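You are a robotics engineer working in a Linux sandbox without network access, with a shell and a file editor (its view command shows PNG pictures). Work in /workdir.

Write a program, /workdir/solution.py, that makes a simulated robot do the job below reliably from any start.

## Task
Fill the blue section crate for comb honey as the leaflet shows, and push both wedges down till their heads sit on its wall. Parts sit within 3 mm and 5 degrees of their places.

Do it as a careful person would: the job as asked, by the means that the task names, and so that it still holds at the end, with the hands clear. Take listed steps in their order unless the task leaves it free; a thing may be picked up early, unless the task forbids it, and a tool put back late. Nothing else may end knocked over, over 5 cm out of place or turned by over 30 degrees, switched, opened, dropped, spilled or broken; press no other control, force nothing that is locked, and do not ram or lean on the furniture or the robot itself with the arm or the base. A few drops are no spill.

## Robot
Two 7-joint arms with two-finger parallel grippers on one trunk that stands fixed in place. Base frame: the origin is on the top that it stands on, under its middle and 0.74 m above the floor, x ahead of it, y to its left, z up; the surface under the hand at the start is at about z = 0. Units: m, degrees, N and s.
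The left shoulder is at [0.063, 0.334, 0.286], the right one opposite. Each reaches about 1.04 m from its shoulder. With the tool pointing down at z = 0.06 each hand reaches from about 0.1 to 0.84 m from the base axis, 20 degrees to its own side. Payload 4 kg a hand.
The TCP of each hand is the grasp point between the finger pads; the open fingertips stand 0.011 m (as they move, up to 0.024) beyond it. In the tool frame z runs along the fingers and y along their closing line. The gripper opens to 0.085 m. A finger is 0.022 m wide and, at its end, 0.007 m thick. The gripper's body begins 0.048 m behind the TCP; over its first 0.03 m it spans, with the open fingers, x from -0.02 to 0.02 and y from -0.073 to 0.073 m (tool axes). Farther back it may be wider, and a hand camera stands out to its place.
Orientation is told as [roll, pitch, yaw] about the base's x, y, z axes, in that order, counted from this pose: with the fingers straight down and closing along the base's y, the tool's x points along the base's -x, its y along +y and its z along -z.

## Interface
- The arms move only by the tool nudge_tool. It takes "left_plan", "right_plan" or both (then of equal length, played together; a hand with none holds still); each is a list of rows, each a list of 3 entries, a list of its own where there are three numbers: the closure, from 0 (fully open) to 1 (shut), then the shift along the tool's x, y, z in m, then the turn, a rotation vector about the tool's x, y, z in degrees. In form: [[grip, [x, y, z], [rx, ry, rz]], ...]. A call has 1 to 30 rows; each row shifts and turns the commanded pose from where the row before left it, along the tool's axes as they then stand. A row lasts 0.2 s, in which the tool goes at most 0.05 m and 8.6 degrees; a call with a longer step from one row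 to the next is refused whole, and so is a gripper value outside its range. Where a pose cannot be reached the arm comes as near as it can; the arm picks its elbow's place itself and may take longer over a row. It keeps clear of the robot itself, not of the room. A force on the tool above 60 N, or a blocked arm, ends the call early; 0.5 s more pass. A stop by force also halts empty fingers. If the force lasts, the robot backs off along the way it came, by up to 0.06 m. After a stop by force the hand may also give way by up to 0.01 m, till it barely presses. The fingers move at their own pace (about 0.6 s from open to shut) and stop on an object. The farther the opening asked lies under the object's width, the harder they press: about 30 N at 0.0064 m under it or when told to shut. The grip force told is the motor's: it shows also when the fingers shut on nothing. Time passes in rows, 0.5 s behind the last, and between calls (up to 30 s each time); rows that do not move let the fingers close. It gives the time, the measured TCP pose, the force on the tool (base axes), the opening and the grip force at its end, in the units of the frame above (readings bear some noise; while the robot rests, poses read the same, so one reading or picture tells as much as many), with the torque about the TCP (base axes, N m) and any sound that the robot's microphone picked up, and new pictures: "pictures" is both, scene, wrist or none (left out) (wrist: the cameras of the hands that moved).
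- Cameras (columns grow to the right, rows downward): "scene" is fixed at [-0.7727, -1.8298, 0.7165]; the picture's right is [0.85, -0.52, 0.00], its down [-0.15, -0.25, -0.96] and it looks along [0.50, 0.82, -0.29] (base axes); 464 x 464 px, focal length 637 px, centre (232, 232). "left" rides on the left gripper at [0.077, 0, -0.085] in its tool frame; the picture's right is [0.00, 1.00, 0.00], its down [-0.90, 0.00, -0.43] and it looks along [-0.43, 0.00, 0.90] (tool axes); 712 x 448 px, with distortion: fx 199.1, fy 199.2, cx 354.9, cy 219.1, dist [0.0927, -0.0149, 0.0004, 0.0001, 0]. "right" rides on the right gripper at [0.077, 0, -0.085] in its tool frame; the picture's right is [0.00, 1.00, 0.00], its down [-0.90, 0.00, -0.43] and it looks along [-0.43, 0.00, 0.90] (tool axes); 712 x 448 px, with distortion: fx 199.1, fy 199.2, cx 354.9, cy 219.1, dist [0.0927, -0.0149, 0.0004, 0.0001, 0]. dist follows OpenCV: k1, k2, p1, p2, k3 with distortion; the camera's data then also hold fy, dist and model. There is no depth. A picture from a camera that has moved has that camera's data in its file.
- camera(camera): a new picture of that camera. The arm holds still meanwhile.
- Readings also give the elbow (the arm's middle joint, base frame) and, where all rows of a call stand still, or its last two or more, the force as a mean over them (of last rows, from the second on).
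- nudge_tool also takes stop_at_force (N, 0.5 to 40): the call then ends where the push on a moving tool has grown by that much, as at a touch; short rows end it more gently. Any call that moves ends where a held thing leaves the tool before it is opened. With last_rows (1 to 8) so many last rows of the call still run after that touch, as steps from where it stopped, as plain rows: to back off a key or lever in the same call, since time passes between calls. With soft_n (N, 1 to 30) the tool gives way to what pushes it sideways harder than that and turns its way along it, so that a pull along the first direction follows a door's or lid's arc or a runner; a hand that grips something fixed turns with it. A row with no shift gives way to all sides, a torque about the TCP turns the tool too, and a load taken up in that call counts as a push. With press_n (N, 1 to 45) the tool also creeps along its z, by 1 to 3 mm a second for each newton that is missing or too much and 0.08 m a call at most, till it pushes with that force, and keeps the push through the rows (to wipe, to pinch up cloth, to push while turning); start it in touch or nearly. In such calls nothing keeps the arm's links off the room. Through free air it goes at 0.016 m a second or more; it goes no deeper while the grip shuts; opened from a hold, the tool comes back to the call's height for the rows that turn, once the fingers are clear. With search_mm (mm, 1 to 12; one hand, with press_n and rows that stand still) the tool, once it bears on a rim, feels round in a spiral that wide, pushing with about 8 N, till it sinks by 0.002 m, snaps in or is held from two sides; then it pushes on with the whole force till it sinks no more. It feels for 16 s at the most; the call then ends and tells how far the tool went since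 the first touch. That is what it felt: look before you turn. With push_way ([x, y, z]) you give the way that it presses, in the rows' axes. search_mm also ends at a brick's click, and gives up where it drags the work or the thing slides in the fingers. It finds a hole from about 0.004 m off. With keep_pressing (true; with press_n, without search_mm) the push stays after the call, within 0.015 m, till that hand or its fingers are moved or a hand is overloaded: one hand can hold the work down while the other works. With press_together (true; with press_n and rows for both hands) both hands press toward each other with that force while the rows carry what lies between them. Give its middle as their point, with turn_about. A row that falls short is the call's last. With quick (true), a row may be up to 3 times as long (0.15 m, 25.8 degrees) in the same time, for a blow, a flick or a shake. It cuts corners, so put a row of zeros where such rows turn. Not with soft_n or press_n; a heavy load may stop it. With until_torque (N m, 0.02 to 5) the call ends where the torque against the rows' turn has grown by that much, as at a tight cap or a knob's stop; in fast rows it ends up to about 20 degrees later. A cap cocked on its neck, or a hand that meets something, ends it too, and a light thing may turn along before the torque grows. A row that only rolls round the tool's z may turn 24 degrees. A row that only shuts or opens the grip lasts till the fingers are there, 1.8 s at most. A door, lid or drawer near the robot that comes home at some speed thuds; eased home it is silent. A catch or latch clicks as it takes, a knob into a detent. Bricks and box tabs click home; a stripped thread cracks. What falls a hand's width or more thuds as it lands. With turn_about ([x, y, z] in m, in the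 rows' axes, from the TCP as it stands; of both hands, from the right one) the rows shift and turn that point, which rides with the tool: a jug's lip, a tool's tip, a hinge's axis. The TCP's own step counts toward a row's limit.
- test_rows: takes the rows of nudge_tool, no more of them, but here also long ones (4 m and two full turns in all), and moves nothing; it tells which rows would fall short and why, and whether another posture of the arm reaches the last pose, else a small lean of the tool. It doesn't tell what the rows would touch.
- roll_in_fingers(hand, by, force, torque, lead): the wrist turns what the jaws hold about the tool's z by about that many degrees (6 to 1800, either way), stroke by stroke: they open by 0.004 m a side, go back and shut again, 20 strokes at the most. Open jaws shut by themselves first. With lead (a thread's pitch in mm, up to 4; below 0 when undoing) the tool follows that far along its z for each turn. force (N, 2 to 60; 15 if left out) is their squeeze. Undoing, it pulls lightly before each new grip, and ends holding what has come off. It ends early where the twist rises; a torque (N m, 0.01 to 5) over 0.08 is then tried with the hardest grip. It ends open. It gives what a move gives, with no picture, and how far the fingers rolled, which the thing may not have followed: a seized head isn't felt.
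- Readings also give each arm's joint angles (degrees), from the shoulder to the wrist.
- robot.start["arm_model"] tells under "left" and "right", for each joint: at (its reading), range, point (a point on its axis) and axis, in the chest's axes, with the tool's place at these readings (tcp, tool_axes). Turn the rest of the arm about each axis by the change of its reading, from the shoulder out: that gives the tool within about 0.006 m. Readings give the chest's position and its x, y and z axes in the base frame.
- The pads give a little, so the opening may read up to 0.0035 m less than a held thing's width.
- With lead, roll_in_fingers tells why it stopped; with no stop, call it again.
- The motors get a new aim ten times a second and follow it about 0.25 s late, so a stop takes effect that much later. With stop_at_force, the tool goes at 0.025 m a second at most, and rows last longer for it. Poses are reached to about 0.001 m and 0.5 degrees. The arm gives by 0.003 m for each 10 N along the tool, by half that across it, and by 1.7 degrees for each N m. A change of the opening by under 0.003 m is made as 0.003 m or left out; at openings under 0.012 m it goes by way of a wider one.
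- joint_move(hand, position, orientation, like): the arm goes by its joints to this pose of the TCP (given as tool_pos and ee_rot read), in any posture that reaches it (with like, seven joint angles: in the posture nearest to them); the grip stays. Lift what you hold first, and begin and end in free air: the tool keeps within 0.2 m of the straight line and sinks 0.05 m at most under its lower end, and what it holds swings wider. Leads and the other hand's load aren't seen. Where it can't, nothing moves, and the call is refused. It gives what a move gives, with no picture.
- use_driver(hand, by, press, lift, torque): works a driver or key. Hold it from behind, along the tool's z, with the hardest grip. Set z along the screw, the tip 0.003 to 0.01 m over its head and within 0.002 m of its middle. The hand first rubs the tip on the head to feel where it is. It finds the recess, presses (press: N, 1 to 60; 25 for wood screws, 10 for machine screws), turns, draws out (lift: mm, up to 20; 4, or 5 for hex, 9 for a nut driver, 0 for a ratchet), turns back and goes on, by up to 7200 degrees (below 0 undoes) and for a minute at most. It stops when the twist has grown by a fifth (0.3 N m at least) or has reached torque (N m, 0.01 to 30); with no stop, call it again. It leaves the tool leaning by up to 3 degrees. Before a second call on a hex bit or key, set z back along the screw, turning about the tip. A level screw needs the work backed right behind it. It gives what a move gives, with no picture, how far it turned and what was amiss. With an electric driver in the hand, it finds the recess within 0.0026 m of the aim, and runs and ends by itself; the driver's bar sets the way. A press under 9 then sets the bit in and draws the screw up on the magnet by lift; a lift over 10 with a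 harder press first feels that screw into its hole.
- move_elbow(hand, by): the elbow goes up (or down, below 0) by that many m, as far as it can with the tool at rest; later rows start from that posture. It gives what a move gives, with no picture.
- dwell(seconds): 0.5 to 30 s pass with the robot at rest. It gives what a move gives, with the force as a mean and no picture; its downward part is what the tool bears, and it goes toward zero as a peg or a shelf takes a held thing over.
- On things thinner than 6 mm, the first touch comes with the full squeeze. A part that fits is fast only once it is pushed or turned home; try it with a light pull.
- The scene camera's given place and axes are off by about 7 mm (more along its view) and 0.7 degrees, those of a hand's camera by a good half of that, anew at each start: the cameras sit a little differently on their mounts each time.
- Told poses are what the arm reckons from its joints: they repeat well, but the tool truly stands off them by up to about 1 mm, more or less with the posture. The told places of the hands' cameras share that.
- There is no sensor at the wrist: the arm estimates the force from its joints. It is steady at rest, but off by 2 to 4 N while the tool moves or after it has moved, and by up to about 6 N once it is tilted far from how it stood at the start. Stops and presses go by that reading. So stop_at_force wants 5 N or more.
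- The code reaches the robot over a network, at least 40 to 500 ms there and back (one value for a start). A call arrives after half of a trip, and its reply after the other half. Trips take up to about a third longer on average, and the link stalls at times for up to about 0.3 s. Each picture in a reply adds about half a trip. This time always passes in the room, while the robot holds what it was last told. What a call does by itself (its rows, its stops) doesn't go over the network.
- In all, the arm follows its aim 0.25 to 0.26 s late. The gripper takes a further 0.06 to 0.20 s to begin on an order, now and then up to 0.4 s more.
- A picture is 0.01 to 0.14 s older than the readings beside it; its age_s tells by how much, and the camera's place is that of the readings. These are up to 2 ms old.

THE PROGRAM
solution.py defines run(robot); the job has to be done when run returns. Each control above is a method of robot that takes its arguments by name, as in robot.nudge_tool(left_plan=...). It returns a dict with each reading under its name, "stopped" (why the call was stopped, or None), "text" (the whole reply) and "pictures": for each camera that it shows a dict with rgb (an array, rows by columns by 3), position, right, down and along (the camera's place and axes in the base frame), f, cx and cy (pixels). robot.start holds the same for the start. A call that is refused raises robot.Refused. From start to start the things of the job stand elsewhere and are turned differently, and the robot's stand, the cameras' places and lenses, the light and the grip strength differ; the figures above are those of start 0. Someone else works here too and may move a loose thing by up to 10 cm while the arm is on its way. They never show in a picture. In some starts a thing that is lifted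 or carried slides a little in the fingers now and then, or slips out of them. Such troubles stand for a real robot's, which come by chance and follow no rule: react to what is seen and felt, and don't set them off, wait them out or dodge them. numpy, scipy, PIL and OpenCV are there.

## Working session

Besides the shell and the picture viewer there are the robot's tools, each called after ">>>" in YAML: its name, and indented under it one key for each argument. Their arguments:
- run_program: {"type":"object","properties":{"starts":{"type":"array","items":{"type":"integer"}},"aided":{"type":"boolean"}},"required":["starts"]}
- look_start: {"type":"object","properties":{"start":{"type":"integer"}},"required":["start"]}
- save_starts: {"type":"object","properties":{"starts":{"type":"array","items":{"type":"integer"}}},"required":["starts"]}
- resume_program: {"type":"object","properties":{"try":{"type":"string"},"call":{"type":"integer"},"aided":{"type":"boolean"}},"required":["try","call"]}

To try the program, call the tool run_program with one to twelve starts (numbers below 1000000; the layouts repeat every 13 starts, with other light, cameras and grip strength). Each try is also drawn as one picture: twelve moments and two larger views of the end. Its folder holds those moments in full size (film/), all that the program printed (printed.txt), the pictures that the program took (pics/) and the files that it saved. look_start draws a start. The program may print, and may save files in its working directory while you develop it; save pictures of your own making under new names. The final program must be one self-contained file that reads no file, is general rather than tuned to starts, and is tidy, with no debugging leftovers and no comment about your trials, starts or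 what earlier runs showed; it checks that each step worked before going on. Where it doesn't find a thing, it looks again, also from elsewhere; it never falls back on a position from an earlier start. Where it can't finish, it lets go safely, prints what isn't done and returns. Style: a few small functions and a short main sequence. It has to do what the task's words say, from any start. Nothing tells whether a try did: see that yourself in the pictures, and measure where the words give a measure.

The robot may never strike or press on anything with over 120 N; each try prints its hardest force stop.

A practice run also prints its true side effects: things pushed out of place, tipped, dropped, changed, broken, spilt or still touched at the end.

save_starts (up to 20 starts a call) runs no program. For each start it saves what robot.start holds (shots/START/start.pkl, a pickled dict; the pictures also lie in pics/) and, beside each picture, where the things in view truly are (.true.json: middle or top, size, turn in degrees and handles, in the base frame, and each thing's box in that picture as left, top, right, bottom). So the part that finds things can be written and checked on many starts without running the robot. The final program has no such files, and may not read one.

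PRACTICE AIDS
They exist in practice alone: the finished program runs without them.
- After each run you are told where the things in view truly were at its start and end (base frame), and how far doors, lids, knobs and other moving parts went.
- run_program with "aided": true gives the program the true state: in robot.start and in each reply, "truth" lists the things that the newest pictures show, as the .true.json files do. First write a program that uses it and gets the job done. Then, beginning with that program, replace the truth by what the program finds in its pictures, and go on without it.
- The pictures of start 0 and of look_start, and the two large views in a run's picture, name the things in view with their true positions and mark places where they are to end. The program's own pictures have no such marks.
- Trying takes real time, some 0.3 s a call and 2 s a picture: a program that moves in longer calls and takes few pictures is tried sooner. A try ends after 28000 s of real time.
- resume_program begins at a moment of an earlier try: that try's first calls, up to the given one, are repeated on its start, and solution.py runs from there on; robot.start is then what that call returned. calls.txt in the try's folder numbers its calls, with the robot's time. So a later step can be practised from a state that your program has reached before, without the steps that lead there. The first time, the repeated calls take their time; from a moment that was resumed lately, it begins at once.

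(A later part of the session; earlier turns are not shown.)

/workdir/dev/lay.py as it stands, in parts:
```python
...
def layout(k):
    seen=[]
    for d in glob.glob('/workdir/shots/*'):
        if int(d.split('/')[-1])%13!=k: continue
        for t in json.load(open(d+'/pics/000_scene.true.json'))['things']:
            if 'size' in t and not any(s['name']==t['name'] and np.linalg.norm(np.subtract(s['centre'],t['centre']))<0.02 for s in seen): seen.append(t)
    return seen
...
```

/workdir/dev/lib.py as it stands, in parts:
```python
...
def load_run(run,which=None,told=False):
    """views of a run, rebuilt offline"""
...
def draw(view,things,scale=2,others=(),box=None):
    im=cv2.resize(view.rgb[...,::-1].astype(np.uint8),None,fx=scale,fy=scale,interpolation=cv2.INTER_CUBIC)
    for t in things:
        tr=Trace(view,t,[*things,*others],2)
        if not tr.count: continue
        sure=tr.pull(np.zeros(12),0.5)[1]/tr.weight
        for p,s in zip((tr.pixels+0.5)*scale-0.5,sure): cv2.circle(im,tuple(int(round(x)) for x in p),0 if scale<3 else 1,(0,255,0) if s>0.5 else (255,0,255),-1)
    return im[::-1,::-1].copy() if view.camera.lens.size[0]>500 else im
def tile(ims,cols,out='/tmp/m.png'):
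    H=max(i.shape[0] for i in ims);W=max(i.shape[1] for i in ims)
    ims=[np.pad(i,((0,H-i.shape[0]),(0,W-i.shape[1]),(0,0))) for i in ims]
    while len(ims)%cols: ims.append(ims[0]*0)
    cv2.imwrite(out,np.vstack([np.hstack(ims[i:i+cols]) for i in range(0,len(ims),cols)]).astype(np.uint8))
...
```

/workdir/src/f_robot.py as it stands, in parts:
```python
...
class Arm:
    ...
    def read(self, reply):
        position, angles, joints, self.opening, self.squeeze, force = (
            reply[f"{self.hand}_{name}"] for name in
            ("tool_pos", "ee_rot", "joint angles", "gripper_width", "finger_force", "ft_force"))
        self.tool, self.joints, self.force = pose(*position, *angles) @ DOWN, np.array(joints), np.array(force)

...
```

```bash
cd /workdir; cat src/a_geometry.py src/b_parts.py src/c_arms.py
```

```text
"""Fills the section crate as its leaflet shows: separator, back row, front row, follower, wedges."""
from dataclasses import dataclass, field
from functools import lru_cache
from itertools import permutations, product

import cv2
import numpy as np
from scipy import ndimage
from scipy.spatial.transform import Rotation

MM = 0.001
HANDS = ("left", "right")
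DOWN = np.diag([-1.0, 1.0, -1.0, 1.0])
inv = np.linalg.inv


class Trouble(Exception):
    """A step did not work."""


# ---------------------------------------------------------------- geometry

def pose(x=0.0, y=0.0, z=0.0, roll=0.0, pitch=0.0, yaw=0.0):
    T = np.eye(4)
    T[:3, :3] = Rotation.from_euler("xyz", [roll, pitch, yaw], degrees=True).as_matrix()
    T[:3, 3] = x, y, z
    return T


def twist(v):
    """The pose made of a shift v[:3] and a rotation vector v[3:]."""
    T = np.eye(4)
    T[:3, :3] = cv2.Rodrigues(np.array(v[3:], float))[0]
    T[:3, 3] = v[:3]
    return T


def between(A, B):
    """Shift and rotation vector from pose A to pose B, in A's axes."""
    D = inv(A) @ B
    return np.r_[D[:3, 3], Rotation.from_matrix(D[:3, :3]).as_rotvec()]


def apart(A, B):
    """Distance and angle in degrees between two poses."""
    v = between(A, B)
    return np.array([norm(v[:3]), np.degrees(norm(v[3:]))])


def apply(T, points):
    return points @ np.swapaxes(T[..., :3, :3], -1, -2) + T[..., None, :3, 3]


def raised(T, height):
    return pose(z=height) @ T


def norm(v):
    return np.linalg.norm(v, axis=-1)


def unit(v):
    return v / np.maximum(norm(v), 1e-12)[..., None]


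def rod_distance(points, a, b, radius):
    along = b - a
    t = np.clip(((points - a) * along).sum(-1) / (along * along).sum(-1), 0, 1)
    return norm(points - a - t[..., None] * along) - radius


def block(x, y, z, top_x=None, top_y=None):
    """The corners of a box from three ranges in mm; its top may span other ranges than its foot."""
    levels = (z[0], x, y), (z[1], top_x or x, top_y or y)
    return np.array([[a, b, c] for c, xs, ys in levels for a in xs for b in ys]) * MM


def mirrored(blocks, axis):
    return blocks + [b * (1 - 2 * np.eye(3)[axis]) for b in blocks]


class Solid:
    """A union of blocks."""

    def __init__(self, blocks):
        self.corners = np.array(blocks)
        a, b, c = (self.corners[:, i] for i in ([0, 4, 0, 2, 0, 1], [1, 5, 1, 3, 2, 3], [2, 6, 4, 6, 4, 5]))
        normals = unit(np.cross(b - a, c - a))
        self.normals = normals * np.sign((normals * (a - self.corners.mean(1, keepdims=True))).sum(-1))[..., None]
        self.offsets = (self.normals * a).sum(-1)
        self.low, self.high = self.corners.min((0, 1)), self.corners.max((0, 1))
        self.middle, self.radius = (self.low + self.high) / 2, norm(self.high - self.low) / 2

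    def distance(self, points):
        """Distance of points from the nearest block's outermost face; below 0 inside."""
        return (np.tensordot(points, self.normals, (-1, -1)) - self.offsets).max(-1).min(-1)

    def blocks_way(self, eye, points):
        """Whether the straight way from the eye to each point leads through the solid."""
        outside, rate = self.normals @ eye - self.offsets, np.tensordot(points - eye, self.normals, (-1, -1))
        cross = -outside / np.where(rate == 0, 1e-12, rate)
        return (np.where(rate < 0, cross, 0).max(-1).clip(0) < np.where(rate < 0, 1, cross).min(-1).clip(None, 1)).any(-1)

    @lru_cache
    def edges(self, step):
        """Points on the blocks' edges and the edges' directions."""
        points, directions = [], []
        for corners, i, bit in product(self.corners, range(8), (1, 2, 4)):
            if not i & bit:
                along = corners[i + bit] - corners[i]
                count = int(norm(along) / step) + 1
                points += [corners[i] + k * along for k in (np.arange(count) + 0.5) / count]
                directions += [unit(along)] * count
        return np.array(points), np.array(directions)

    @lru_cache
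    def creases(self, step):
        """The edge points at which the solid's surface bends, with their directions."""
        points, directions = self.edges(step)
        u, v = (np.eye(3)[(np.abs(directions).argmax(1) + k) % 3] * 0.3 * MM for k in (1, 2))
        filled = sum(self.distance(points + a * u + b * v) < 0 for a, b in product((-1, 1), repeat=2))
        return points[filled % 2 == 1], directions[filled % 2 == 1]

    @lru_cache
    def surface(self, step):
        """Points spread over the faces and corners."""
        points = []
        for c in self.corners:
            shares = [np.linspace(0, 1, int(norm(c[bit] - c[0]) / step) + 2) for bit in (4, 2, 1)]
            k = np.array([k for k in product(*shares) if 0 in k or 1 in k])
            points.append(np.einsum("ni,nj,nk->nijk", *np.stack([1 - k.T, k.T], -1)).reshape(-1, 8) @ c)
        points = np.vstack(points)
        return points[self.distance(points) > -0.1 * MM]

# ---------------------------------------------------------------- the parts
# Each has its origin in the middle of its foot, x along its length and z up.

BENCH_WIDTH, LEAFLET_FOOT, LEAFLET_HEIGHT = 0.70, 0.26, 0.27
SHAPES = {
    "crate": Solid(
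        mirrored([block((-114, 114), (61.5, 66.5), (0, 75))], 1)
        + [block((-94, 94), y, (0, 5)) for y in ((-61.5, -36.3), (-27.4, 7.3), (16, 48.1), (57, 61.5))]
        + [block((-14.5, 14.5), (-61.5, 61.5), (0, 5))]
        + mirrored([block((109, 114), (-61.5, 9.1), (0, 75)), block((109, 114), (12.8, 61.5), (0, 75)),
                    block((109, 114), (9.1, 12.8), (0, 25)), block((94, 109), (-61.5, 61.5), (0, 5)),
                    block((46, 52), (-61.5, -56.5), (30, 75)), block((78, 84), (-61.5, -56.5), (30, 75))], 0)),
    "section": Solid(
        [block((-54, 54), (-24, 24), z) for z in ((0, 3), (105, 108))] + [block((-51, 51), (-0.5, 0.5), (3, 105))]
        + mirrored([block((51, 54), (-24, 24), (3, 105))], 0)),
    "separator": Solid([block((-108, 108), (-1.5, 1.5), (0, 11.5)), block((-118, 118), (-1.5, 1.5), (11.5, 74))]),
    "follower": Solid([block((-108, 108), (-5, 5), (0, 85)), block((-30, 30), (-5, 5), (85, 135), top_x=(-24, 24))]),
    "wedge": Solid([block((-12, 12), (-2, 3), (0, 52), top_y=(-2, 10)), block((-12, 12), (-10, 10), (52, 82))]),
    "wedge rack": Solid([block((-65, 65), (-30, 30), (0, 10))] + mirrored([block((15, 55), (-8, 20), (10, 60))], 0)),
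}


@dataclass(eq=False)
class Thing:
    kind: str
    pose: np.ndarray

    @property
    def shape(self):
        return SHAPES[self.kind]

# ---------------------------------------------------------------- the arms' shape and reach

SHOULDER = {"left": np.array([0.06, 0.33, 0.2857]), "right": np.array([0.06, -0.33, 0.2857])}
JOINT_SIGN = {"left": np.array([-1, 1, 1, 1, 1, 1, 1]), "right": np.array([1, 1, -1, 1, -1, 1, -1])}
UPPER_ARM, FOREARM, HAND_LENGTH, LINK_RADIUS = 0.4208, 0.3144, 0.3095, 0.047
JOINT_RANGE = np.array([[-175, -126, -175, 2, -175, -117, -175], [175, 126, 175, 145, 175, 117, 175]])
FLANGE = np.diag([-1.0, -1.0, 1.0])
FULL_OPENING = 0.085
MAST = [((0, 0, 0), (0, 0, 0.03), 0.05), ((0.025, 0, 0.085), (-0.09, 0, 0.085), 0.033),
        ((-0.005, 0, 0.1), (-0.14, 0, 0.76), 0.022), ((-0.14, -0.03, 0.85), (-0.14, 0.03, 0.85), 0.07)]


def fingertip(opening):
    """How far the fingertips stand beyond the TCP."""
    return np.interp(opening, [0, 0.024, 0.048, 0.06, 0.085], [0.024, 0.0235, 0.021, 0.019, 0.0115])


@lru_cache
def fingers(opening):
    """Pads, knuckles, links and palm in the tool's axes."""
    w, t = opening / 2 / MM, fingertip(opening) / MM
    bend = np.interp(opening, [0, 0.06, 0.085], [-62, -80, -88])
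    finger = [block((-11, 11), (w, w + 6.5), (t - 38, t)), block((-8, 8), (w + 6.5, w + 13), (t - 38, t - 5)),
              block((-14, 14), (w, w + 30), (t - 52, t - 39)),
              block((-14, 14), (50, 69), (bend - 7, t - 48), top_y=(w + 15, w + 31)),
              block((-19.5, 19.5), (6, 20), (-60, t - 38), top_y=(w, w + 13))]
    return Solid(mirrored(finger, 1) + [block((-20, 20), (-32, 32), (-80, -48)), block((-32, 32), (-42, 42), (-100, -72))])


WRIST = Solid([block((-34, 34), (-34, 34), (-190, -100)), block((62, 104), (-16, 16), (-114, -66)),
               block((34, 86), (-46, 46), (-178, -150)), block((-62, -34), (-18, 18), (-122, -84))])


def hand_points(opening, step=0.02):
    return np.vstack([fingers(round(opening, 3)).surface(step), WRIST.surface(0.03)])


def turn(axis, angles):
    return Rotation.from_rotvec(np.outer(angles, np.eye(3)["xyz".index(axis)])).as_matrix()


def links(hand, joints):
    """Elbows, wrists and tool poses for rows of joint angles."""
    a = np.radians(np.atleast_2d(joints) * JOINT_SIGN[hand]).T
    R = turn("z", a[0]) @ turn("y", a[1])
    elbow = SHOULDER[hand] + UPPER_ARM * R[:, :, 2]
    R = R @ turn("z", a[2]) @ turn("y", a[3])
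    wrist = elbow + FOREARM * R[:, :, 2]
    R = R @ turn("z", a[4]) @ turn("y", a[5]) @ turn("z", a[6]) @ FLANGE
    T = np.tile(np.eye(4), (len(R), 1, 1))
    T[:, :3, :3], T[:, :3, 3] = R, wrist + HAND_LENGTH * R[:, :, 2]
    return elbow, wrist, T


def posture(hand, tools, swivel=0.0):
    """Elbow-up joint angles for tool poses, NaN where they are out of reach."""
    tools = np.reshape(tools, (-1, 4, 4))
    reach = tools[:, :3, 3] - HAND_LENGTH * tools[:, :3, 2] - SHOULDER[hand]
    length = norm(reach)[:, None]
    along = reach / length
    side = np.cross([0, 0, 1], along)
    side /= norm(side)[:, None]
    out = np.cos(np.radians(swivel)) * np.cross(along, side) + np.sin(np.radians(swivel)) * side
    cos = (UPPER_ARM ** 2 + length ** 2 - FOREARM ** 2) / (2 * UPPER_ARM * length)
    reached, cos = cos[:, 0] < 1, np.minimum(cos, 1)
    upper = cos * along + np.sqrt(1 - cos ** 2) * out
    lean = np.where((upper * along)[:, :2].sum(1) < 0, -1, 1)
    a1, a2 = np.arctan2(lean * upper[:, 1], lean * upper[:, 0]), lean * np.arccos(np.clip(upper[:, 2], -1, 1))
    R = turn("z", a1) @ turn("y", a2)
    fore = np.einsum("nji,nj->ni", R, reach - UPPER_ARM * upper)
    a3, a4 = np.arctan2(fore[:, 1], fore[:, 0]), np.arctan2(norm(fore[:, :2]), fore[:, 2])
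    M = np.swapaxes(R @ turn("z", a3) @ turn("y", a4), 1, 2) @ tools[:, :3, :3] @ FLANGE
    a5, a6 = np.arctan2(M[:, 1, 2], M[:, 0, 2]), np.arccos(np.clip(M[:, 2, 2], -1, 1))
    joints = np.degrees(np.c_[a1, a2, a3, a4, a5, a6, np.arctan2(M[:, 2, 1], -M[:, 2, 0])]) * JOINT_SIGN[hand]
    return np.where(reached[:, None], joints, np.nan)


def joint_room(joints):
    """Degrees left to the nearest joint limit; a stretched elbow counts as one."""
    room = np.minimum(joints - JOINT_RANGE[0], JOINT_RANGE[1] - joints)
    room[..., 3] = np.minimum(room[..., 3], (joints[..., 3] - 10) / 2)
    return np.nan_to_num(room.min(-1), nan=-90)


def arm_rods(hand, joints):
    (elbow,), (wrist,), (T,) = links(hand, joints)
    a, b, c, d, e = apply(T, np.array([[0, 0, -0.08], [0, 0.04, -0.05], [0, -0.04, -0.05], [0.08, 0, -0.09], [0.06, 0, -0.16]]))
    return [(SHOULDER[hand], elbow, LINK_RADIUS), (elbow, wrist, LINK_RADIUS), (wrist, a, LINK_RADIUS),
            (b, c, 0.06), (d, e, 0.04)]


def other(hand):
    return HANDS[hand == "left"]


@dataclass
class Room:
    """What an arm has to keep clear of."""
    wall: np.ndarray
    things: list
    other_arm: np.ndarray

    def robot_gap(self, hand, joints, points):
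        """For each posture, the distance of arm, hand and load from the rest of the robot and the wall."""
        elbow, wrist, T = links(hand, joints)
        shoulder = SHOULDER[hand] + 0 * elbow
        k = np.linspace(0, 1, 7)[:, None, None]
        upper, fore, neck = (np.swapaxes(a + k * (b - a), 0, 1) for a, b in
                             ((shoulder + 0.3 * (elbow - shoulder), elbow), (elbow, wrist), (wrist, wrist + 0.13 * T[:, :3, 2])))
        cloud = np.concatenate([upper, fore, neck, apply(T, points)], 1)
        radius = np.where(np.arange(cloud.shape[1]) < 21, LINK_RADIUS, 0)
        foot = np.array([1, 1, 0])
        gap = self.wall[2] - cloud[..., :2] @ self.wall[:2]
        far = SHOULDER[other(hand)]
        for a, b, r in MAST + arm_rods(other(hand), self.other_arm) + [(far * foot, far, LINK_RADIUS + 0.005)]:
            gap = np.minimum(gap, rod_distance(cloud, np.array(a), np.array(b), r))
        own = np.minimum(rod_distance(cloud[:, 14:], SHOULDER[hand] * foot, SHOULDER[hand], LINK_RADIUS + 0.005),
                         rod_distance(cloud[:, 14:], shoulder[:, None], elbow[:, None], LINK_RADIUS))
        gap[:, 14:] = np.minimum(gap[:, 14:], own)
        return (gap - radius).min(1)

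    def thing_gap(self, tools, points):
        """For each tool pose, the distance of points that ride on it from the bench and what stands there."""
        cloud = apply(np.reshape(tools, (-1, 4, 4)), points)
        before_leaflets = self.wall[2] - LEAFLET_FOOT - cloud[..., :2] @ self.wall[:2]
        gap = np.maximum(cloud[..., 2] - LEAFLET_HEIGHT, 0.81 * before_leaflets + 0.59 * cloud[..., 2])
        gap = np.minimum(gap + 0.02 * (cloud[..., 2] < 0.14), cloud[..., 2]).min(1)
        for thing in self.things:
            local = apply(inv(thing.pose), cloud)
            near = (np.maximum(thing.shape.low - local, local - thing.shape.high) < 0.04).all(-1)
            distance = np.ones(near.shape)
            distance[near] = thing.shape.distance(local[near])
            gap = np.minimum(gap, distance.min(1))
        return gap
```

```bash
cd /workdir; cat src/d_pictures.py src/e_fitting.py
```

```text
# ---------------------------------------------------------------- pictures

def ramp(x, low, high):
    return np.clip((x - low) / (high - low), 0, 1)


def colour_maps(rgb):
    """How much each pixel looks like each material, from 0 to 1."""
    r, g, b = np.log(cv2.GaussianBlur(rgb, (0, 0), 0.7) + 6).transpose(2, 0, 1)
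    u, v, light = r - g, b - g, np.maximum(r, g)
    lit = ramp(np.maximum(light, b), 3.2, 3.6)
    bench = ramp(u, 0.04, 0) * ramp(u, -0.36, -0.28) * ramp(v, -0.03, -0.08) * ramp(v, -0.42, -0.34) * lit
    maps = {"bench": bench * ramp(light, 5.45, 5.35),
            "wood": ramp(u, 0.12, 0.2) * ramp(u, 0.5, 0.42) * ramp(v, -0.3, -0.42) * lit,
            "floor": ramp(u, 0.05, 0.1) * ramp(u, 0.34, 0.28) * ramp(v, -0.32, -0.26) * ramp(light, 5.2, 5.0) * lit,
            "blue": ramp(u, -0.1, -0.25) * ramp(v, 0.08, 0.22)}
    return maps


class Lens:
    """A camera's projection."""

    def __init__(self, picture):
        self.focal = np.array([picture["f"], picture.get("fy", picture["f"])])
        self.centre = np.array([picture["cx"], picture["cy"]]) - 0.5
        self.distortion = np.array(picture.get("dist", np.zeros(5)), float)
        self.size = picture["rgb"].shape[1::-1]
        coarse = np.stack(np.meshgrid(*(np.arange(1.5, n, 4) for n in self.size)), -1)
        flat = cv2.undistortPoints(((coarse - self.centre) / self.focal).reshape(-1, 1, 2), np.eye(3), self.distortion)
        self.rays = unit(np.dstack([flat.reshape(coarse.shape), np.ones(coarse.shape[:2])]))

    def pixels(self, local):
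        """Pixels of points given in the camera's axes; far off the picture where they are not in front."""
        x, y = np.moveaxis(local[..., :2] / np.maximum(local[..., 2:], 1e-4), -1, 0)
        k1, k2, p1, p2 = self.distortion[:4]
        r = x * x + y * y
        gain = 1 + k1 * r + k2 * r * r
        bent = np.stack([x * gain + 2 * p1 * x * y + p2 * (r + 2 * x * x), y * gain + 2 * p2 * x * y + p1 * (r + 2 * y * y)], -1)
        return np.where((r < 4.5)[..., None], bent * self.focal + self.centre, -1000)


def told_frame(picture):
    frame = np.eye(4)
    frame[:3] = np.array([picture[k] for k in ("right", "down", "along", "position")]).T
    frame[:3, :3] = Rotation.from_matrix(frame[:3, :3]).as_matrix()
    return frame


class Camera:
    """A camera and where it sits: in its hand's tool axes, or in the room."""

    def __init__(self, picture, carrier):
        self.lens, self.mount = Lens(picture), inv(carrier) @ told_frame(picture)


class View:
    """A picture, where it was taken from, and which of its pixels the robot doesn't cover."""

    def __init__(self, camera, rgb, carrier, rods, hand=None):
        self.camera, self.lens, self.carrier = camera, camera.lens, carrier
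        self.rgb = rgb.astype(np.float32)
        self.maps = colour_maps(self.rgb)
        rays, covered = self.lens.rays.reshape(-1, 3), False
        if hand:
            covered = hand.blocks_way(camera.mount[:3, 3], apply(camera.mount, 0.2 * rays))
        for a, b, radius in rods:
            balls = apply(inv(self.frame), np.linspace(a, b, int(2 * norm(np.subtract(a, b)) / radius) + 2))
            along = (rays @ balls.T).clip(0)
            covered = covered | (norm(balls) ** 2 - along ** 2 < radius ** 2).any(1)
        free = cv2.erode((~covered).reshape(self.lens.rays.shape[:2]).astype(np.float32), np.ones((3, 3)))
        self.free = cv2.resize(free, self.lens.size)

    @property
    def frame(self):
        return self.carrier @ self.camera.mount

    def project(self, points):
        return self.lens.pixels(apply(inv(self.frame), points))


def sample(image, pixels):
    """Picture values at a two-dimensional array of pixels; 0 outside."""
    return cv2.remap(image, pixels.astype(np.float32), None, cv2.INTER_LINEAR)


def plane(z, step, centre=(0.3, 0.0), half=(0.7, 1.1)):
    x, y = (np.arange(c - h, c + h, step) for c, h in zip(centre, half))
    return np.stack(np.broadcast_arrays(x[:, None], y[None, :], z), -1)


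def find_wall(views):
    """The wall behind the bench, as its outward normal (x, y) and its distance from the origin."""
    grid = plane(0.0, 0.012)
    seen = {name: np.max([sample(v.maps[name], v.project(grid)) for v in views], 0) > 0.7 for name in ("bench", "wood", "floor")}
    bench = ndimage.binary_opening(seen["bench"], np.ones((2, 2)))
    cells = [grid[mask][:, :2] for mask in (bench, seen["wood"] & ~bench, seen["floor"] & ~bench)]
    in_room = np.array([v.frame[:2, 3] for v in views] + [s[:2] for s in SHOULDER.values()])
    bins, width, wide, narrow = np.arange(-1.6, 1.6, 0.005), round(BENCH_WIDTH / 0.005), 40, 6
    front = np.arange(wide, len(bins) - width - wide)
    back, best = front + width, []
    for angle in np.radians(np.arange(0, 360, 1.0)):
        normal = np.array([np.cos(angle), np.sin(angle)])
        b, w, f = (np.r_[0, np.cumsum(np.histogram(c @ normal, bins)[0])] for c in cells)
        edge = b - w - f
        sharp = sum(s * (edge[i + narrow] - 2 * edge[i] + edge[i - narrow]) for s, i in ((1, front), (-1, back)))
        sides = w[back + wide] - w[back] + f[front] - f[front - wide] - f[back + wide] + f[back]
        score = (2 * (b[back] - b[front]) + 4 * sharp + sides) * (bins[back] > (in_room @ normal).max() + 0.05)
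        best.append((score.max(), *normal, bins[back[score.argmax()]]))
    return np.array(max(best)[1:])

# ---------------------------------------------------------------- fitting shapes to pictures

def slack(x, y, z, roll, pitch, yaw):
    """How far a pose is likely to be off, from mm and degrees."""
    return np.r_[np.array([x, y, z]) * MM, np.radians([roll, pitch, yaw])]


STANDING, FIXED = slack(20, 20, 1, 0.3, 0.3, 10), slack(*[0.001] * 6)
RAW_MOUNT, KNOWN_MOUNT = slack(4, 4, 4, 0.4, 0.4, 0.4), slack(0.6, 0.6, 0.6, 0.12, 0.12, 0.12)


def in_sight(view, points, things):
    """Which of the points the view shows, with these things about."""
    eye = view.frame[:3, 3]
    shown = sample(view.free, view.project(points)[None])[0] > 0.99
    points = points + 0.6 * MM * unit(eye - points)
    for thing in things:
        inward = inv(thing.pose)
        near = shown & (rod_distance(apply(thing.pose, thing.shape.middle[None]), eye, points, thing.shape.radius) < 0)
        shown[near] = ~thing.shape.blocks_way(apply(inward, eye[None])[0], apply(inward, points[near]))
    return shown


class Trace:
    """The picture's edges across a thing's own, and how the thing's move there as it or the camera moves."""

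    def __init__(self, view, thing, things, reach):
        self.view, self.thing = view, thing
        to_camera = inv(view.frame) @ thing.pose
        distance = norm(apply(to_camera, thing.shape.middle[None])[0])
        points, directions = thing.shape.creases(0.003 if distance < 1.3 * view.lens.focal[0] * MM else 0.006)
        shown = in_sight(view, apply(thing.pose, points), things)
        self.points, self.directions = points[shown], directions[shown]
        self.count = len(self.points)
        if not self.count:
            return
        local = apply(to_camera, self.points)
        self.pixels = view.lens.pixels(local)
        flow = np.stack([view.lens.pixels(local + 1e-5 * axis) - self.pixels for axis in np.eye(3)], -1) / 1e-5
        along = np.einsum("nij,nj->ni", flow, self.directions @ to_camera[:3, :3].T)
        self.weight = np.minimum(norm(along) * 0.002, 1)
        along = unit(along)
        self.across = along[:, ::-1] * (1, -1)
        rate = np.einsum("ni,nij->nj", self.across, flow)
        own = rate @ to_camera[:3, :3]
        self.rates = np.c_[own, np.cross(self.points, own), -rate, -np.cross(local, rate)]
        steps = np.arange(-reach - 1, reach + 1.1, 0.5)
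        line = self.pixels[:, None] + steps[:, None] * self.across[:, None]
        strip = np.mean([sample(view.rgb, line + k * along[:, None]) for k in (-2, -1, 0, 1, 2)], 0)
        change = norm(strip[:, 2:] - strip[:, :-2])
        before, here, after = change[:, :-2], change[:, 1:-1], change[:, 2:]
        contrast = here / (norm(strip[:, 2:-2]) + 60)
        self.strength = ((here > before) & (here >= after)) * ramp(contrast, 0.015, 0.08)
        self.offsets = steps[2:-2] + 0.25 * (after - before) / np.maximum(2 * here - before - after, 1e-6)

    def pull(self, motion, blur):
        """For each point, how far across its edge seems to lie, and how surely."""
        fits = self.strength * np.exp(-0.5 * ((self.offsets - (self.rates @ motion)[:, None]) / blur) ** 2)
        total = fits.sum(1)
        return (fits * self.offsets).sum(1) / (total + 1e-9), total / (total + 0.15) * self.weight


def fit(views, slacks, others=(), mount_slack=KNOWN_MOUNT, blurs=(4, 1.5, 0.8)):
    """Moves the things in slacks, and the cameras on their mounts, till their edges lie on those in the views."""
    things, cameras = list(slacks), list(dict.fromkeys(view.camera for view in views))
    stiffness = np.concatenate([*slacks.values(), *[mount_slack] * len(cameras)]) ** -2
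    moved = np.zeros(len(stiffness))
    for blur in blurs:
        traces = [Trace(view, thing, [*things, *others], round(2.5 * blur) + 1) for view in views for thing in things]
        traces = [t for t in traces if t.count]
        columns = [np.r_[6 * things.index(t.thing) + np.arange(6), 6 * (len(things) + cameras.index(t.view.camera)) + np.arange(6)]
                   for t in traces]
        motion = 0 * moved
        for share in np.linspace(1, 0.6, 8):
            matrix, push = np.diag(stiffness), -stiffness * moved
            for trace, own in zip(traces, columns):
                offset, sure = trace.pull(motion[own], blur * share)
                weighted = trace.rates.T * sure / (0.6 + blur * share) ** 2
                matrix[np.ix_(own, own)] += weighted @ trace.rates
                push[own] += weighted @ offset
            motion = np.linalg.solve(matrix, push)
        moved += motion
        steps = [twist(v) for v in motion.reshape(-1, 6)]
        for thing, step in zip(things, steps):
            thing.pose = thing.pose @ step
        for camera, step in zip(cameras, steps[len(things):]):
            camera.mount = camera.mount @ step


def support(views, thing, others):
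    """The share of a thing's edges in view that the pictures show, and how many points tell so."""
    traces = [Trace(view, thing, [thing, *others], 2) for view in views]
    found, count = (sum(values) for values in zip((0, 0), *[(t.pull(np.zeros(12), 0.5)[1].sum(), t.weight.sum()) for t in traces if t.count]))
    return found / (count + 5), count
```

```bash
cd /workdir; cat src/f_robot.py; cat dev/hooks.py dev/collect.py dev/build.py dev/lib.py dev/fake.py
```

```text
# ---------------------------------------------------------------- moving and looking

ROW_LIMIT = np.array([0.046, 8.0])
ELBOW_PLAY = 0.09


class Arm:
    """One arm: its readings, the pose it was last told, and what it holds."""

    def __init__(self, robot, hand):
        self.robot, self.hand = robot, hand
        self.read(robot.start)
        self.aim, self.closure, self.load = self.tool, 0.0, None
        self.camera = Camera(robot.start["pictures"][hand], self.tool)

    def read(self, reply):
        position, angles, joints, self.opening, self.squeeze, force = (
            reply[f"{self.hand}_{name}"] for name in
            ("tool_pos", "ee_rot", "joint angles", "gripper_width", "finger_force", "ft_force"))
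        self.tool, self.joints, self.force = pose(*position, *angles) @ DOWN, np.array(joints), np.array(force)

    def points(self):
        """Points on the hand and on its load, in the tool's axes."""
        load = [apply(self.load.pose, self.load.shape.edges(0.015)[0])] if self.load else []
        return np.vstack([hand_points(self.opening)] + load)

    def plan(self, poses):
        steps = [between(a, b) for a, b in zip([self.aim, *poses], poses)]
        return {f"{self.hand}_plan": [[self.closure, v[:3].tolist(), np.degrees(v[3:]).tolist()] for v in steps]}

    def reaches(self, poses):
        some = poses[::-(len(poses) // 30 + 1)][::-1]
        return "fall short" not in self.robot.test_rows(**self.plan(some))["text"]

    def follow(self, poses, **stops):
        """Moves through the poses, a row each. Tells whether a touch ended the move."""
        for i in range(0, len(poses), 30):
            reply = self.robot.nudge_tool(pictures="none", **self.plan(poses[i:i + 30]), **stops)
            self.read(reply)
            self.aim = poses[i:i + 30][-1]
            if reply["stopped"] or (apart(self.aim, self.tool) > (0.012, 4)).any():
                self.aim = self.tool
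                if not (stops and reply["stopped"]):
                    raise Trouble(f"the {self.hand} arm stopped short: {reply['stopped']}")
                return True
        return False

    def move(self, goal, step=ROW_LIMIT[0], **stops):
        """Moves in a straight line."""
        count = int((apart(self.aim, goal) / (step, ROW_LIMIT[1])).max()) + 1
        way = between(self.aim, goal)
        return self.follow([self.aim @ twist(way * (i + 1) / count) for i in range(count)], **stops)

    def settle(self, goal):
        """Moves to the goal and takes out what the arm is left off by."""
        self.move(goal)
        for _ in range(4):
            if (apart(self.tool, goal) < (0.35 * MM, 0.2)).all():
                break
            self.follow([self.aim @ inv(self.tool) @ goal])

    def grip(self, opening):
        self.closure = float(np.clip(1 - opening / FULL_OPENING, 0, 1))
        self.follow([self.aim])

    def swing(self, joints):
        """Goes by the joints."""
        goal = links(self.hand, joints)[2][0]
        angles = Rotation.from_matrix((goal @ DOWN)[:3, :3]).as_euler("xyz", degrees=True)
        try:
            reply = self.robot.joint_move(hand=self.hand, position=goal[:3, 3].tolist(), orientation=angles.tolist(), like=joints.tolist())
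        except self.robot.Refused as refusal:
            raise Trouble(f"the {self.hand} arm can't get there: {refusal}")
        self.read(reply)
        self.aim = self.tool
        if reply["stopped"]:
            raise Trouble(f"the {self.hand} arm stopped short: {reply['stopped']}")


def joint_line(corners, step):
    pieces = [np.linspace(a, b, int(np.abs(b - a).max() / step) + 2)[1:] for a, b in zip(corners, corners[1:])]
    return np.vstack(pieces)


def detours(hand, start, goal):
    """Lists of postures to pass between two postures, the plainest first."""
    yield []
    ends = links(hand, np.array([start, goal]))[2]
    for height in (0.05, 0.1, 0.15, 0.2):
        above = posture(hand, raised(ends, height))
        yield from ([above[0]], [above[1]], list(above))
    random = np.random.default_rng(0)
    for spread in np.linspace(0.3, 1.5, 150):
        middle = start + random.uniform(0.2, 0.8) * (goal - start)
        offset = spread * random.normal(0, (30, 15, 15, 20, 15, 20, 40))
        yield [middle + offset]
        yield [(start + middle) / 2 + offset, (goal + middle) / 2 + offset]


def route(room, hand, start, goal, points):
    """Postures from start to goal between which the arm and its load keep clear."""
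    def gaps(joints):
        yield joint_room(joints).min()
        yield room.thing_gap(links(hand, joints)[2], points).min()
        yield room.robot_gap(hand, joints, points).min()

    needed = np.minimum((3, 0.025, 0.025), np.array(list(gaps(np.array([start, goal])))) - (1, 0.002, 0.002))
    for via in detours(hand, start, goal):
        corners = [start, *via, goal]
        if np.isfinite(corners).all() and all(gap >= need for step in (20, 3) for gap, need in zip(gaps(joint_line(corners, step)), needed)):
            return corners
    raise Trouble(f"no free way for the {hand} arm")


def as_rows(start, poses):
    """The fewest of the closely spaced poses that still make rows of allowed length."""
    kept = [start]
    for here, after in zip(poses, poses[1:]):
        if (apart(kept[-1], after) > ROW_LIMIT).any():
            kept.append(here)
    return kept[1:] + [poses[-1]]


def lookout(hand, azimuth, radius, tilt, height):
    """A tool pose out from the shoulder, with the camera on the far side and looking down."""
    side = 1 if hand == "left" else -1
    return pose(*SHOULDER[hand][:2], yaw=side * azimuth) @ pose(radius, 0, height, pitch=-tilt) @ pose(yaw=180) @ DOWN


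class Cell:
    """The robot and what it knows of the bench."""

    def __init__(self, robot):
        self.robot = robot
        self.arms = {hand: Arm(robot, hand) for hand in HANDS}
        self.scene_camera = Camera(robot.start["pictures"]["scene"], np.eye(4))
        self.things = []
        self.views = [self.view(name, picture) for name, picture in robot.start["pictures"].items()]
        self.wall = find_wall(self.views)

    def view(self, name, picture):
        rods = list(MAST)
        for hand, arm in self.arms.items():
            rods += [(SHOULDER[hand] * (1, 1, 0), SHOULDER[hand], LINK_RADIUS)] + arm_rods(hand, arm.joints)[:2 if hand == name else None]
        if name == "scene":
            return View(self.scene_camera, picture["rgb"], np.eye(4), [r for r in rods if r[0][2] < 0.8])
        arm = self.arms[name]
        return View(arm.camera, picture["rgb"], arm.tool, rods, fingers(round(arm.opening, 3)))

    def look(self, arm):
        arm.read(self.robot.dwell(seconds=0.5))
        return self.view(arm.hand, self.robot.camera(camera=arm.hand)["pictures"][arm.hand])

    def room(self, hand):
        return Room(self.wall, self.things, self.arms[other(hand)].joints)

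    def travel(self, arm, goal):
        """Takes the arm through free air to a posture."""
        corners = route(self.room(arm.hand), arm.hand, arm.joints, goal, arm.points())
        elbows, _, tools = links(arm.hand, joint_line(corners, 0.5))
        poses = as_rows(arm.aim, tools)
        if (self.wall[2] - elbows[:, :2] @ self.wall[:2]).min() > ELBOW_PLAY + LINK_RADIUS and arm.reaches(poses):
            arm.follow(poses)
            astray = norm(links(arm.hand, arm.joints)[0] - elbows[-1]) > ELBOW_PLAY or abs(arm.joints[6] - goal[6]) > 40
            corners = [goal, goal] if astray else []
        for joints in corners[1:]:
            arm.swing(joints)

    def clear_postures(self, hand, tools):
        """Those of the tool poses that an empty hand can take with room to spare, as postures."""
        room, points, joints = self.room(hand), hand_points(FULL_OPENING), posture(hand, tools)
        joints = joints[joint_room(joints) > 5]
        return joints[(room.robot_gap(hand, joints, points) > 0.03) & (room.thing_gap(links(hand, joints)[2], points) > 0.04)]

    def park(self, arm):
        """Takes an arm out of the other one's way."""
        for joints in self.clear_postures(arm.hand, [lookout(arm.hand, a, 0.3, 0, 0.34) for a in (90, 75, 60, 45, 30, 105, 120, 15, 0)])[:1]:
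            if apart(links(arm.hand, joints)[2][0], arm.tool)[0] > 0.03:
                self.travel(arm, joints)

    def lookouts(self, centre, radius, count, hands=HANDS):
        """Postures, by hand, from which the cameras best see the bench round a centre."""
        cells = plane(0.08, radius / 8, centre, (radius, radius)).reshape(-1, 3)
        depth = self.wall[2] - cells[:, :2] @ self.wall[:2]
        cells = cells[(norm(cells[:, :2] - centre) < radius) & (depth > LEAFLET_FOOT - 0.05) & (depth < BENCH_WIDTH)]
        options = []
        for hand in hands:
            view = next(v for v in self.views if v.camera is self.arms[hand].camera)
            tools = [lookout(hand, a, r, t, 0.28) for a, r, t in product(range(-120, 151, 30), (0.3, 0.45), (0, 20))]
            for joints in self.clear_postures(hand, tools):
                local = apply(inv(links(hand, joints)[2][0] @ view.camera.mount), cells)
                worth = sample(view.free, view.lens.pixels(local)[None])[0] * np.minimum(1, (0.35 / norm(local)) ** 2)
                options.append([hand, joints, worth])
        chosen, seen = {hand: [] for hand in hands}, 0
        for _ in range(min(count, len(options))):
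            best = int(np.argmax([np.sqrt(seen + worth + 0.05).sum() for _, _, worth in options]))
            hand, joints, worth = options.pop(best)
            chosen[hand].append(joints)
            seen = seen + worth
            for option in options:
                if option[0] == hand and abs(option[1][0] - joints[0]) < 5:
                    option[2] = option[2] / 2
        return chosen

    def survey(self, centre, radius, count, hands=HANDS):
        """New views of the bench round a centre."""
        views = []
        for hand, postures in self.lookouts(centre, radius, count, hands).items():
            arm = self.arms[hand]
            for joints in sorted(postures, key=lambda joints: abs(joints[0] - arm.joints[0])):
                self.travel(arm, joints)
                views.append(self.look(arm))
            if len(hands) > 1:
                self.park(arm)
        return views

# ================================================================ dev hooks
import pickle as _pk, time as _tm
np.set_printoptions(precision=3, suppress=True, linewidth=200)
_N=[0]; _T0=_tm.time(); _LAST={'t':0}
def log(*a): print(f"[{_LAST['t']:.0f}s/{_tm.time()-_T0:.0f}]",*a)
_view=Cell.view
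def _view2(self,name,picture):
    v=_view(self,name,picture); v.n=_N[0]; _N[0]+=1
    import sys
    f=sys._getframe(2)
    arms={h:dict(tool=a.tool,joints=a.joints,opening=a.opening,mount=a.camera.mount,load=a.load and (a.load.kind,a.load.pose)) for h,a in self.arms.items()}
    _pk.dump(dict(name=name,picture=picture,arms=arms,things=[(t.kind,t.pose) for t in self.things],wall=getattr(self,'wall',None),where=f.f_code.co_name),open(f'v{v.n:03d}.pkl','wb'))
    log('view',v.n,name,f.f_code.co_name)
    return v
Cell.view=_view2
_read=Arm.read
def _read2(self,reply):
    _read(self,reply); _LAST['t']=reply['time']
    if reply['stopped']: log('STOP',self.hand,reply['stopped'],'tool',self.tool[:3,3],'F',self.force,'w',self.opening)
    for l in reply['text'].split('\n'):
        if any(k in l for k in('sound','thud','click','short','slip','left the')): log('TEXT',l[:200])
Arm.read=_read2
_travel=Cell.travel
def _travel2(self,arm,goal):
    _travel(self,arm,goal); log('travel',arm.hand,goal.round(),'off',(arm.joints-goal).round())
Cell.travel=_travel2
_swing=Arm.swing
def _swing2(self,j):
    log('swing',self.hand,self.joints.round(),'->',j.round()); _swing(self,j)
Arm.swing=_swing2
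_reaches=Arm.reaches
def _reaches2(self,poses):
    r=_reaches(self,poses)
    if not r: log('unreachable:',self.robot.test_rows(**self.plan(poses[::-(len(poses) // 30 + 1)][::-1]))['text'][:300])
    return r
Arm.reaches=_reaches2
def run(robot):
    cell=Cell(robot)
    log('wall',cell.wall)
    for h in sorted(HANDS,key=lambda h:-abs(cell.arms[h].tool[1,3])):
        cell.park(cell.arms[h]); cell.views.append(cell.look(cell.arms[h]))
    cell.wall=find_wall(cell.views); log('wall',cell.wall)
    g=plane(0.05,0.01)
    m=sum(ndimage.gaussian_filter(sample(v.maps['blue'],v.project(g)),5) for v in cell.views)
    m=m*(cell.wall[2]-g[...,:2]@cell.wall[:2]>0.25)
    c=g.reshape(-1,3)[m.argmax(),:2]; log('crate',c)
    cell.views+=cell.survey(c,0.48,7)
    cell.wall=find_wall(cell.views); log('wall',cell.wall)
import glob,sys
s=''.join(open(f).read().rstrip('\n')+'\n\n' for f in sorted(glob.glob('/workdir/src/*.py'))).rstrip('\n')+'\n'
for f in sys.argv[1:]: s+=open('/workdir/dev/'+f+'.py').read()
open('/workdir/solution.py','w').write(s); compile(s,'s','exec'); print(len(s.split('\n')),'lines')
import glob,pickle,sys,json
sys.path.insert(0,'/workdir/dev')
for f in sorted(glob.glob('/workdir/src/*.py')): exec(compile(open(f).read(),f,'exec'))
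from lay import layout,WALL
np.set_printoptions(precision=3,suppress=True,linewidth=200)
from types import SimpleNamespace as NS
K={'section crate':'crate','honey section':'section','slotted separator':'separator','follower board':'follower','wedge':'wedge','wedge rack':'wedge rack','board rack':'board rack'}
def true_things(s):
    return [Thing(K[t['name']],pose(t['centre'][0],t['centre'][1],t['foot_top_z'][0],yaw=t['yaw'])) for t in layout(s%13) if K.get(t['name']) in SHAPES]
def load_run(run,which=None,told=False):
    """views of a run, rebuilt offline"""
    fs=sorted(glob.glob(f'/workdir/runs/{run}/v*.pkl')); cams={}; views=[]
    for i,f in enumerate(fs):
        if i>2 and which is not None and i not in which: continue
        d=pickle.load(open(f,'rb')); n=d['name']
        if n not in cams: cams[n]=Camera(d['picture'],np.eye(4) if n=='scene' else d['arms'][n]['tool'])
        if which is not None and i not in which: continue
        c=NS(arms={h:NS(camera=cams.get(h),**a) for h,a in d['arms'].items()},scene_camera=cams.get('scene'))
        v=Cell.view(c,n,d['picture']); v.d=d; v.n=i; v.name=n
        if told and n!='scene': v.carrier=told_frame(d['picture'])@inv(cams[n].mount)
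        views.append(v)
    return views
def draw(view,things,scale=2,others=(),box=None):
    im=cv2.resize(view.rgb[...,::-1].astype(np.uint8),None,fx=scale,fy=scale,interpolation=cv2.INTER_CUBIC)
    for t in things:
        tr=Trace(view,t,[*things,*others],2)
        if not tr.count: continue
        sure=tr.pull(np.zeros(12),0.5)[1]/tr.weight
        for p,s in zip((tr.pixels+0.5)*scale-0.5,sure): cv2.circle(im,tuple(int(round(x)) for x in p),0 if scale<3 else 1,(0,255,0) if s>0.5 else (255,0,255),-1)
    return im[::-1,::-1].copy() if view.camera.lens.size[0]>500 else im
def tile(ims,cols,out='/tmp/m.png'):
    H=max(i.shape[0] for i in ims);W=max(i.shape[1] for i in ims)
    ims=[np.pad(i,((0,H-i.shape[0]),(0,W-i.shape[1]),(0,0))) for i in ims]
    while len(ims)%cols: ims.append(ims[0]*0)
    cv2.imwrite(out,np.vstack([np.hstack(ims[i:i+cols]) for i in range(0,len(ims),cols)]).astype(np.uint8))
def mmdeg(v): return np.r_[v[:3]*1000,np.degrees(v[3:])].round(2)
SURVEYS=sorted((g.split('/')[-1] for g in glob.glob('/workdir/runs/009_*')+glob.glob('/workdir/runs/010_*')),key=lambda r:int(r.split('start')[1])%13)
def start_of(run): return int(run.split('start')[1])
# kinematic stand-in for the robot, for offline checks of the planner
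class Fake:
    class Refused(Exception): pass
    def __init__(s,start):
        s.start=start; s.st=dict(start); s.t=0
        s.T={h:pose(*start[h+'_tool_pos'],*start[h+'_ee_rot'])@DOWN for h in HANDS}
    def rep(s,h=None,q=None):
        if h:
            T=s.T[h]; s.st[h+'_tool_pos']=T[:3,3].tolist(); s.st[h+'_ee_rot']=Rotation.from_matrix((T@DOWN)[:3,:3]).as_euler('xyz',degrees=True).tolist()
            s.st[h+'_joint angles']=list(posture(h,T)[0] if q is None else q)
        s.st['time']=s.t; s.st['text']=''; return dict(s.st)
    def nudge_tool(s,**k):
        h='left' if 'left_plan' in k else 'right'; rows=k[h+'_plan']; assert 1<=len(rows)<=30
        for g,d,r in rows:
            assert norm(d)<=0.05 and norm(r)<=8.6,(d,r)
            s.T[h]=s.T[h]@twist(np.r_[d,np.radians(r)]); s.st[h+'_gripper_width']=0.085*(1-g); s.t+=0.2
        s.t+=0.7
        return s.rep(h)
    def test_rows(s,**k): return {'text':''}
    def joint_move(s,hand,position,orientation,like):
        s.T[hand]=pose(*position,*orientation)@DOWN; s.t+=4; return s.rep(hand,like)
    def dwell(s,seconds): s.t+=seconds; return s.rep()
    def camera(s,camera): return {'pictures':{camera:s.start['pictures'][camera]}}
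```

```bash
cd /workdir; cat dev/lay.py dev/feas.py; ls runs; python - <<'E'
import sys
sys.path.insert(0,'dev')
from lay import layout
for t in layout(0): print(t)
E
```

```text
import json,glob,numpy as np
def layout(k):
    seen=[]
    for d in glob.glob('/workdir/shots/*'):
        if int(d.split('/')[-1])%13!=k: continue
        for t in json.load(open(d+'/pics/000_scene.true.json'))['things']:
            if 'size' in t and not any(s['name']==t['name'] and np.linalg.norm(np.subtract(s['centre'],t['centre']))<0.02 for s in seen): seen.append(t)
    return seen
WALL={0:(0,.64),1:(0,.59),2:(180,.25),3:(180,.25),4:(180,.25),5:(135,.33),6:(0,.64),7:(135,.33),8:(180,.3),9:(180,.25),10:(180,.3),11:(180,.25),12:(0,.64)}
import sys; sys.path.insert(0,'/workdir/dev')
exec(open('/workdir/src/a_geometry.py').read()); exec(open('/workdir/src/c_arms.py').read())
from lay import *
from types import SimpleNamespace as NS
LEAFLET_FOOT,LEAFLET_HEIGHT=0.26,0.27
SHAPES={'crate':NS(boxes=[box((-114,114),(62.5,66.5),(0,75)),box((-114,114),(-62.5,-66.5),(0,75)),box((110,114),(-66,66),(0,75)),box((-110,-114),(-66,66),(0,75))]),
'section':NS(boxes=[box((-54,54),(-24,24),(0,108))]),'separator':NS(boxes=[box((-118,118),(-1.5,1.5),(0,74))]),
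'follower':NS(boxes=[box((-108,108),(-5,5),(0,85)),box((-30,30),(-5,5),(85,135))]),'wedge':NS(boxes=[box((-12,12),(-10,10),(0,82))])}
K={'section crate':'crate','honey section':'section','slotted separator':'separator','follower board':'follower','wedge':'wedge'}
TOP={'section':.108,'separator':.074,'follower':.135,'wedge':.082}
OPEN={'section':(.07,.052),'separator':(.02,.012),'follower':(.03,.02),'wedge':(.044,.03)}
def grasps(kind):
    offs={'section':[0,.025,-.025],'separator':[0,.03,-.03,.06,-.06,.085,-.085],'follower':[0],'wedge':[0]}[kind]
    for tilt,side,off in product(range(-50,51,10),(0,180),offs):
        depth=0.018-0.011*abs(np.sin(np.radians(tilt)))
        yield abs(tilt)+abs(off)*300,(tilt,side,off),pose(yaw=90 if kind=='wedge' else 0)@pose(off,0,TOP[kind]-depth)@pose(pitch=tilt)@pose(yaw=side)@DOWN@pose(z=-0.022)
def ok(room,h,T,pts,up):
    Ts=np.array([raised(T,z) for z in np.linspace(0,up,4)])
    if room.thing_gap(Ts[:2],pts).min()<0.001: return None
    for sw in (0,20,-20,40,-40):
        q=posture(h,Ts,sw)
        if joint_room(q).min()>4 and np.abs(np.diff(q[:,6])).max()<90 and room.robot_gap(h,q,pts).min()>MARG: return sw
MARG=float(sys.argv[1])
for k in range(13):
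    th=[NS(kind=K[t['name']],pose=pose(t['centre'][0],t['centre'][1],t['foot_top_z'][0],yaw=t['yaw'])) for t in layout(k) if t['name'] in K]
    a,c=WALL[k];wall=np.array([np.cos(np.radians(a)),np.sin(np.radians(a)),c])
    crate=[t for t in th if t.kind=='crate'][0]
    steps=[('separator',pose(0,.012,.0155))]+[('section',pose(x,y,.005)) for y in (.038,-.03) for x in (-.055,.055)]+[('follower',pose(0,-.045,.005))]+[('wedge',pose(x,-.0605,.038)) for x in(-.066,.066)]
    placed=[crate]
    print('== layout',k)
    for kind,P in steps:
        res=[]
        cache={}
        for part in [t for t in th if t.kind==kind=='wedge']:
            best=None
            for cost,name,G in sorted(grasps(kind),key=lambda g:g[0]):
                for h in HANDS:
                    park=np.array([90*(1 if h=='right' else -1),10,0,85,0,85,0.])*JOINT_SIGN[other(h)]
                    if ok(Room(wall,[t for t in th if t is not part],park),h,part.pose@G,hand_points(OPEN[kind][0]),0.07) is None: continue
                    for fl in (0,180) if kind!='wedge' else (0,):
                        if (name,h,fl) not in cache: cache[name,h,fl]=ok(Room(wall,placed,park),h,crate.pose@P@pose(yaw=fl)@G,hand_points(OPEN[kind][1]),0.12 if kind=='section' else 0.09)
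                        if cache[name,h,fl] is not None: best=(h[0],)+name
                    if best: break
                if best: break
            res.append(best)
        print('  ',kind,(P[:2,3]*1000).round(),' '.join('--' if r is None else f'{r[0]}{r[1]}/{r[2]}/{int(r[3]*1000)}' for r in res))
        placed.append(NS(kind=kind,pose=crate.pose@P@pose(y=0.015 if kind=='section' and P[1,3]<0 else 0)))
002_start1
003_start12
005_start5
006_start5
007_start3
009_start0
009_start1
009_start2
009_start5
010_start10
010_start11
010_start12
010_start20
010_start3
010_start4
010_start6
010_start8
010_start9
{'name': 'section crate', 'centre': [0.216, -0.371, 0.038], 'size': [0.228, 0.133, 0.075], 'yaw': 90.0, 'tilt': 0, 'foot_top_z': [0.0, 0.075], 'box': [233, 249, 313, 314]}
{'name': 'slotted separator', 'centre': [0.238, -0.698, 0.047], 'size': [0.236, 0.003, 0.074], 'yaw': -80.0, 'tilt': 0, 'foot_top_z': [0.01, 0.084], 'box': [292, 289, 356, 374]}
{'name': 'honey section', 'centre': [0.01, -0.211, 0.054], 'size': [0.108, 0.048, 0.108], 'yaw': -78.0, 'tilt': 0, 'foot_top_z': [0.0, 0.108], 'box': [159, 229, 179, 285]}
{'name': 'honey section', 'centre': [0.192, -0.138, 0.054], 'size': [0.108, 0.048, 0.108], 'yaw': -95.0, 'tilt': 0, 'foot_top_z': [0.0, 0.108], 'box': [232, 226, 254, 264]}
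{'name': 'honey section', 'centre': [0.284, -0.156, 0.054], 'size': [0.108, 0.048, 0.108], 'yaw': -74.0, 'tilt': 0, 'foot_top_z': [0.0, 0.108], 'box': [261, 222, 297, 259]}
{'name': 'follower board', 'centre': [0.287, -0.689, 0.078], 'size': [0.216, 0.01, 0.135], 'yaw': -80.0, 'tilt': 0, 'foot_top_z': [0.01, 0.145], 'box': [316, 271, 383, 370]}
{'name': 'wedge', 'centre': [0.123, -0.543, 0.051], 'size': [0.024, 0.02, 0.082], 'yaw': -93.0, 'tilt': 0, 'foot_top_z': [0.01, 0.092], 'box': [237, 279, 248, 297]}
{'name': 'wedge', 'centre': [0.118, -0.612, 0.051], 'size': [0.024, 0.02, 0.082], 'yaw': -93.0, 'tilt': 0, 'foot_top_z': [0.01, 0.092], 'box': [241, 291, 253, 311]}
{'name': 'wedge rack', 'centre': [0.119, -0.577, 0.03], 'size': [0.13, 0.06, 0.06], 'yaw': -93.0, 'tilt': 0, 'foot_top_z': [0.0, 0.06], 'box': [225, 293, 263, 345]}
{'name': 'board rack', 'centre': [0.263, -0.693, 0.021], 'size': [0.16, 0.1, 0.042], 'yaw': -80.0, 'tilt': 0, 'foot_top_z': [0.0, 0.042], 'box': [289, 320, 370, 375]}
{'name': 'section crate leaflet', 'centre': [0.483, -0.357, 0.133], 'size': [0.42, 0.193, 0.265], 'yaw': -82.0, 'tilt': 0, 'foot_top_z': [0.0, 0.265], 'box': [306, 165, 464, 324]}
{'name': 'honey section', 'centre': [0.095, -0.151, 0.054], 'size': [0.108, 0.048, 0.108], 'yaw': -90.0, 'tilt': 0, 'foot_top_z': [0.0, 0.108], 'box': [153, 217, 170, 237]}
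```

View /workdir/start0/pics/000_left.png

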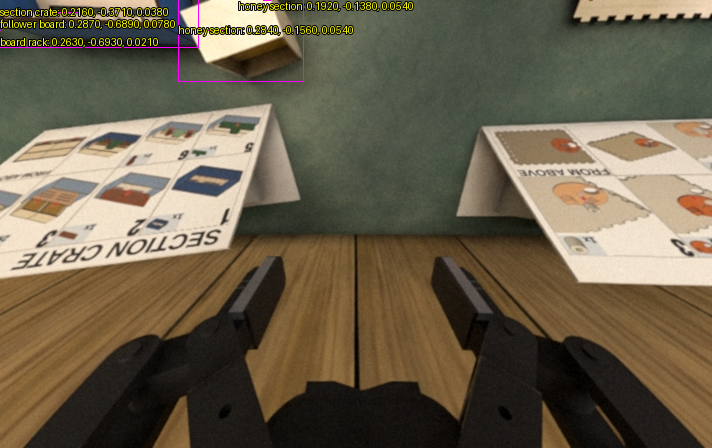

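```bash
cd /workdir; cat > /tmp/a.py <<'E'
exec(open('/workdir/dev/lib.py').read())
vs=load_run('009_start0')
tile([draw(v,[],1) for v in vs[3:]],3)
E
python /tmp/a.py
```

```text
(no output)
```

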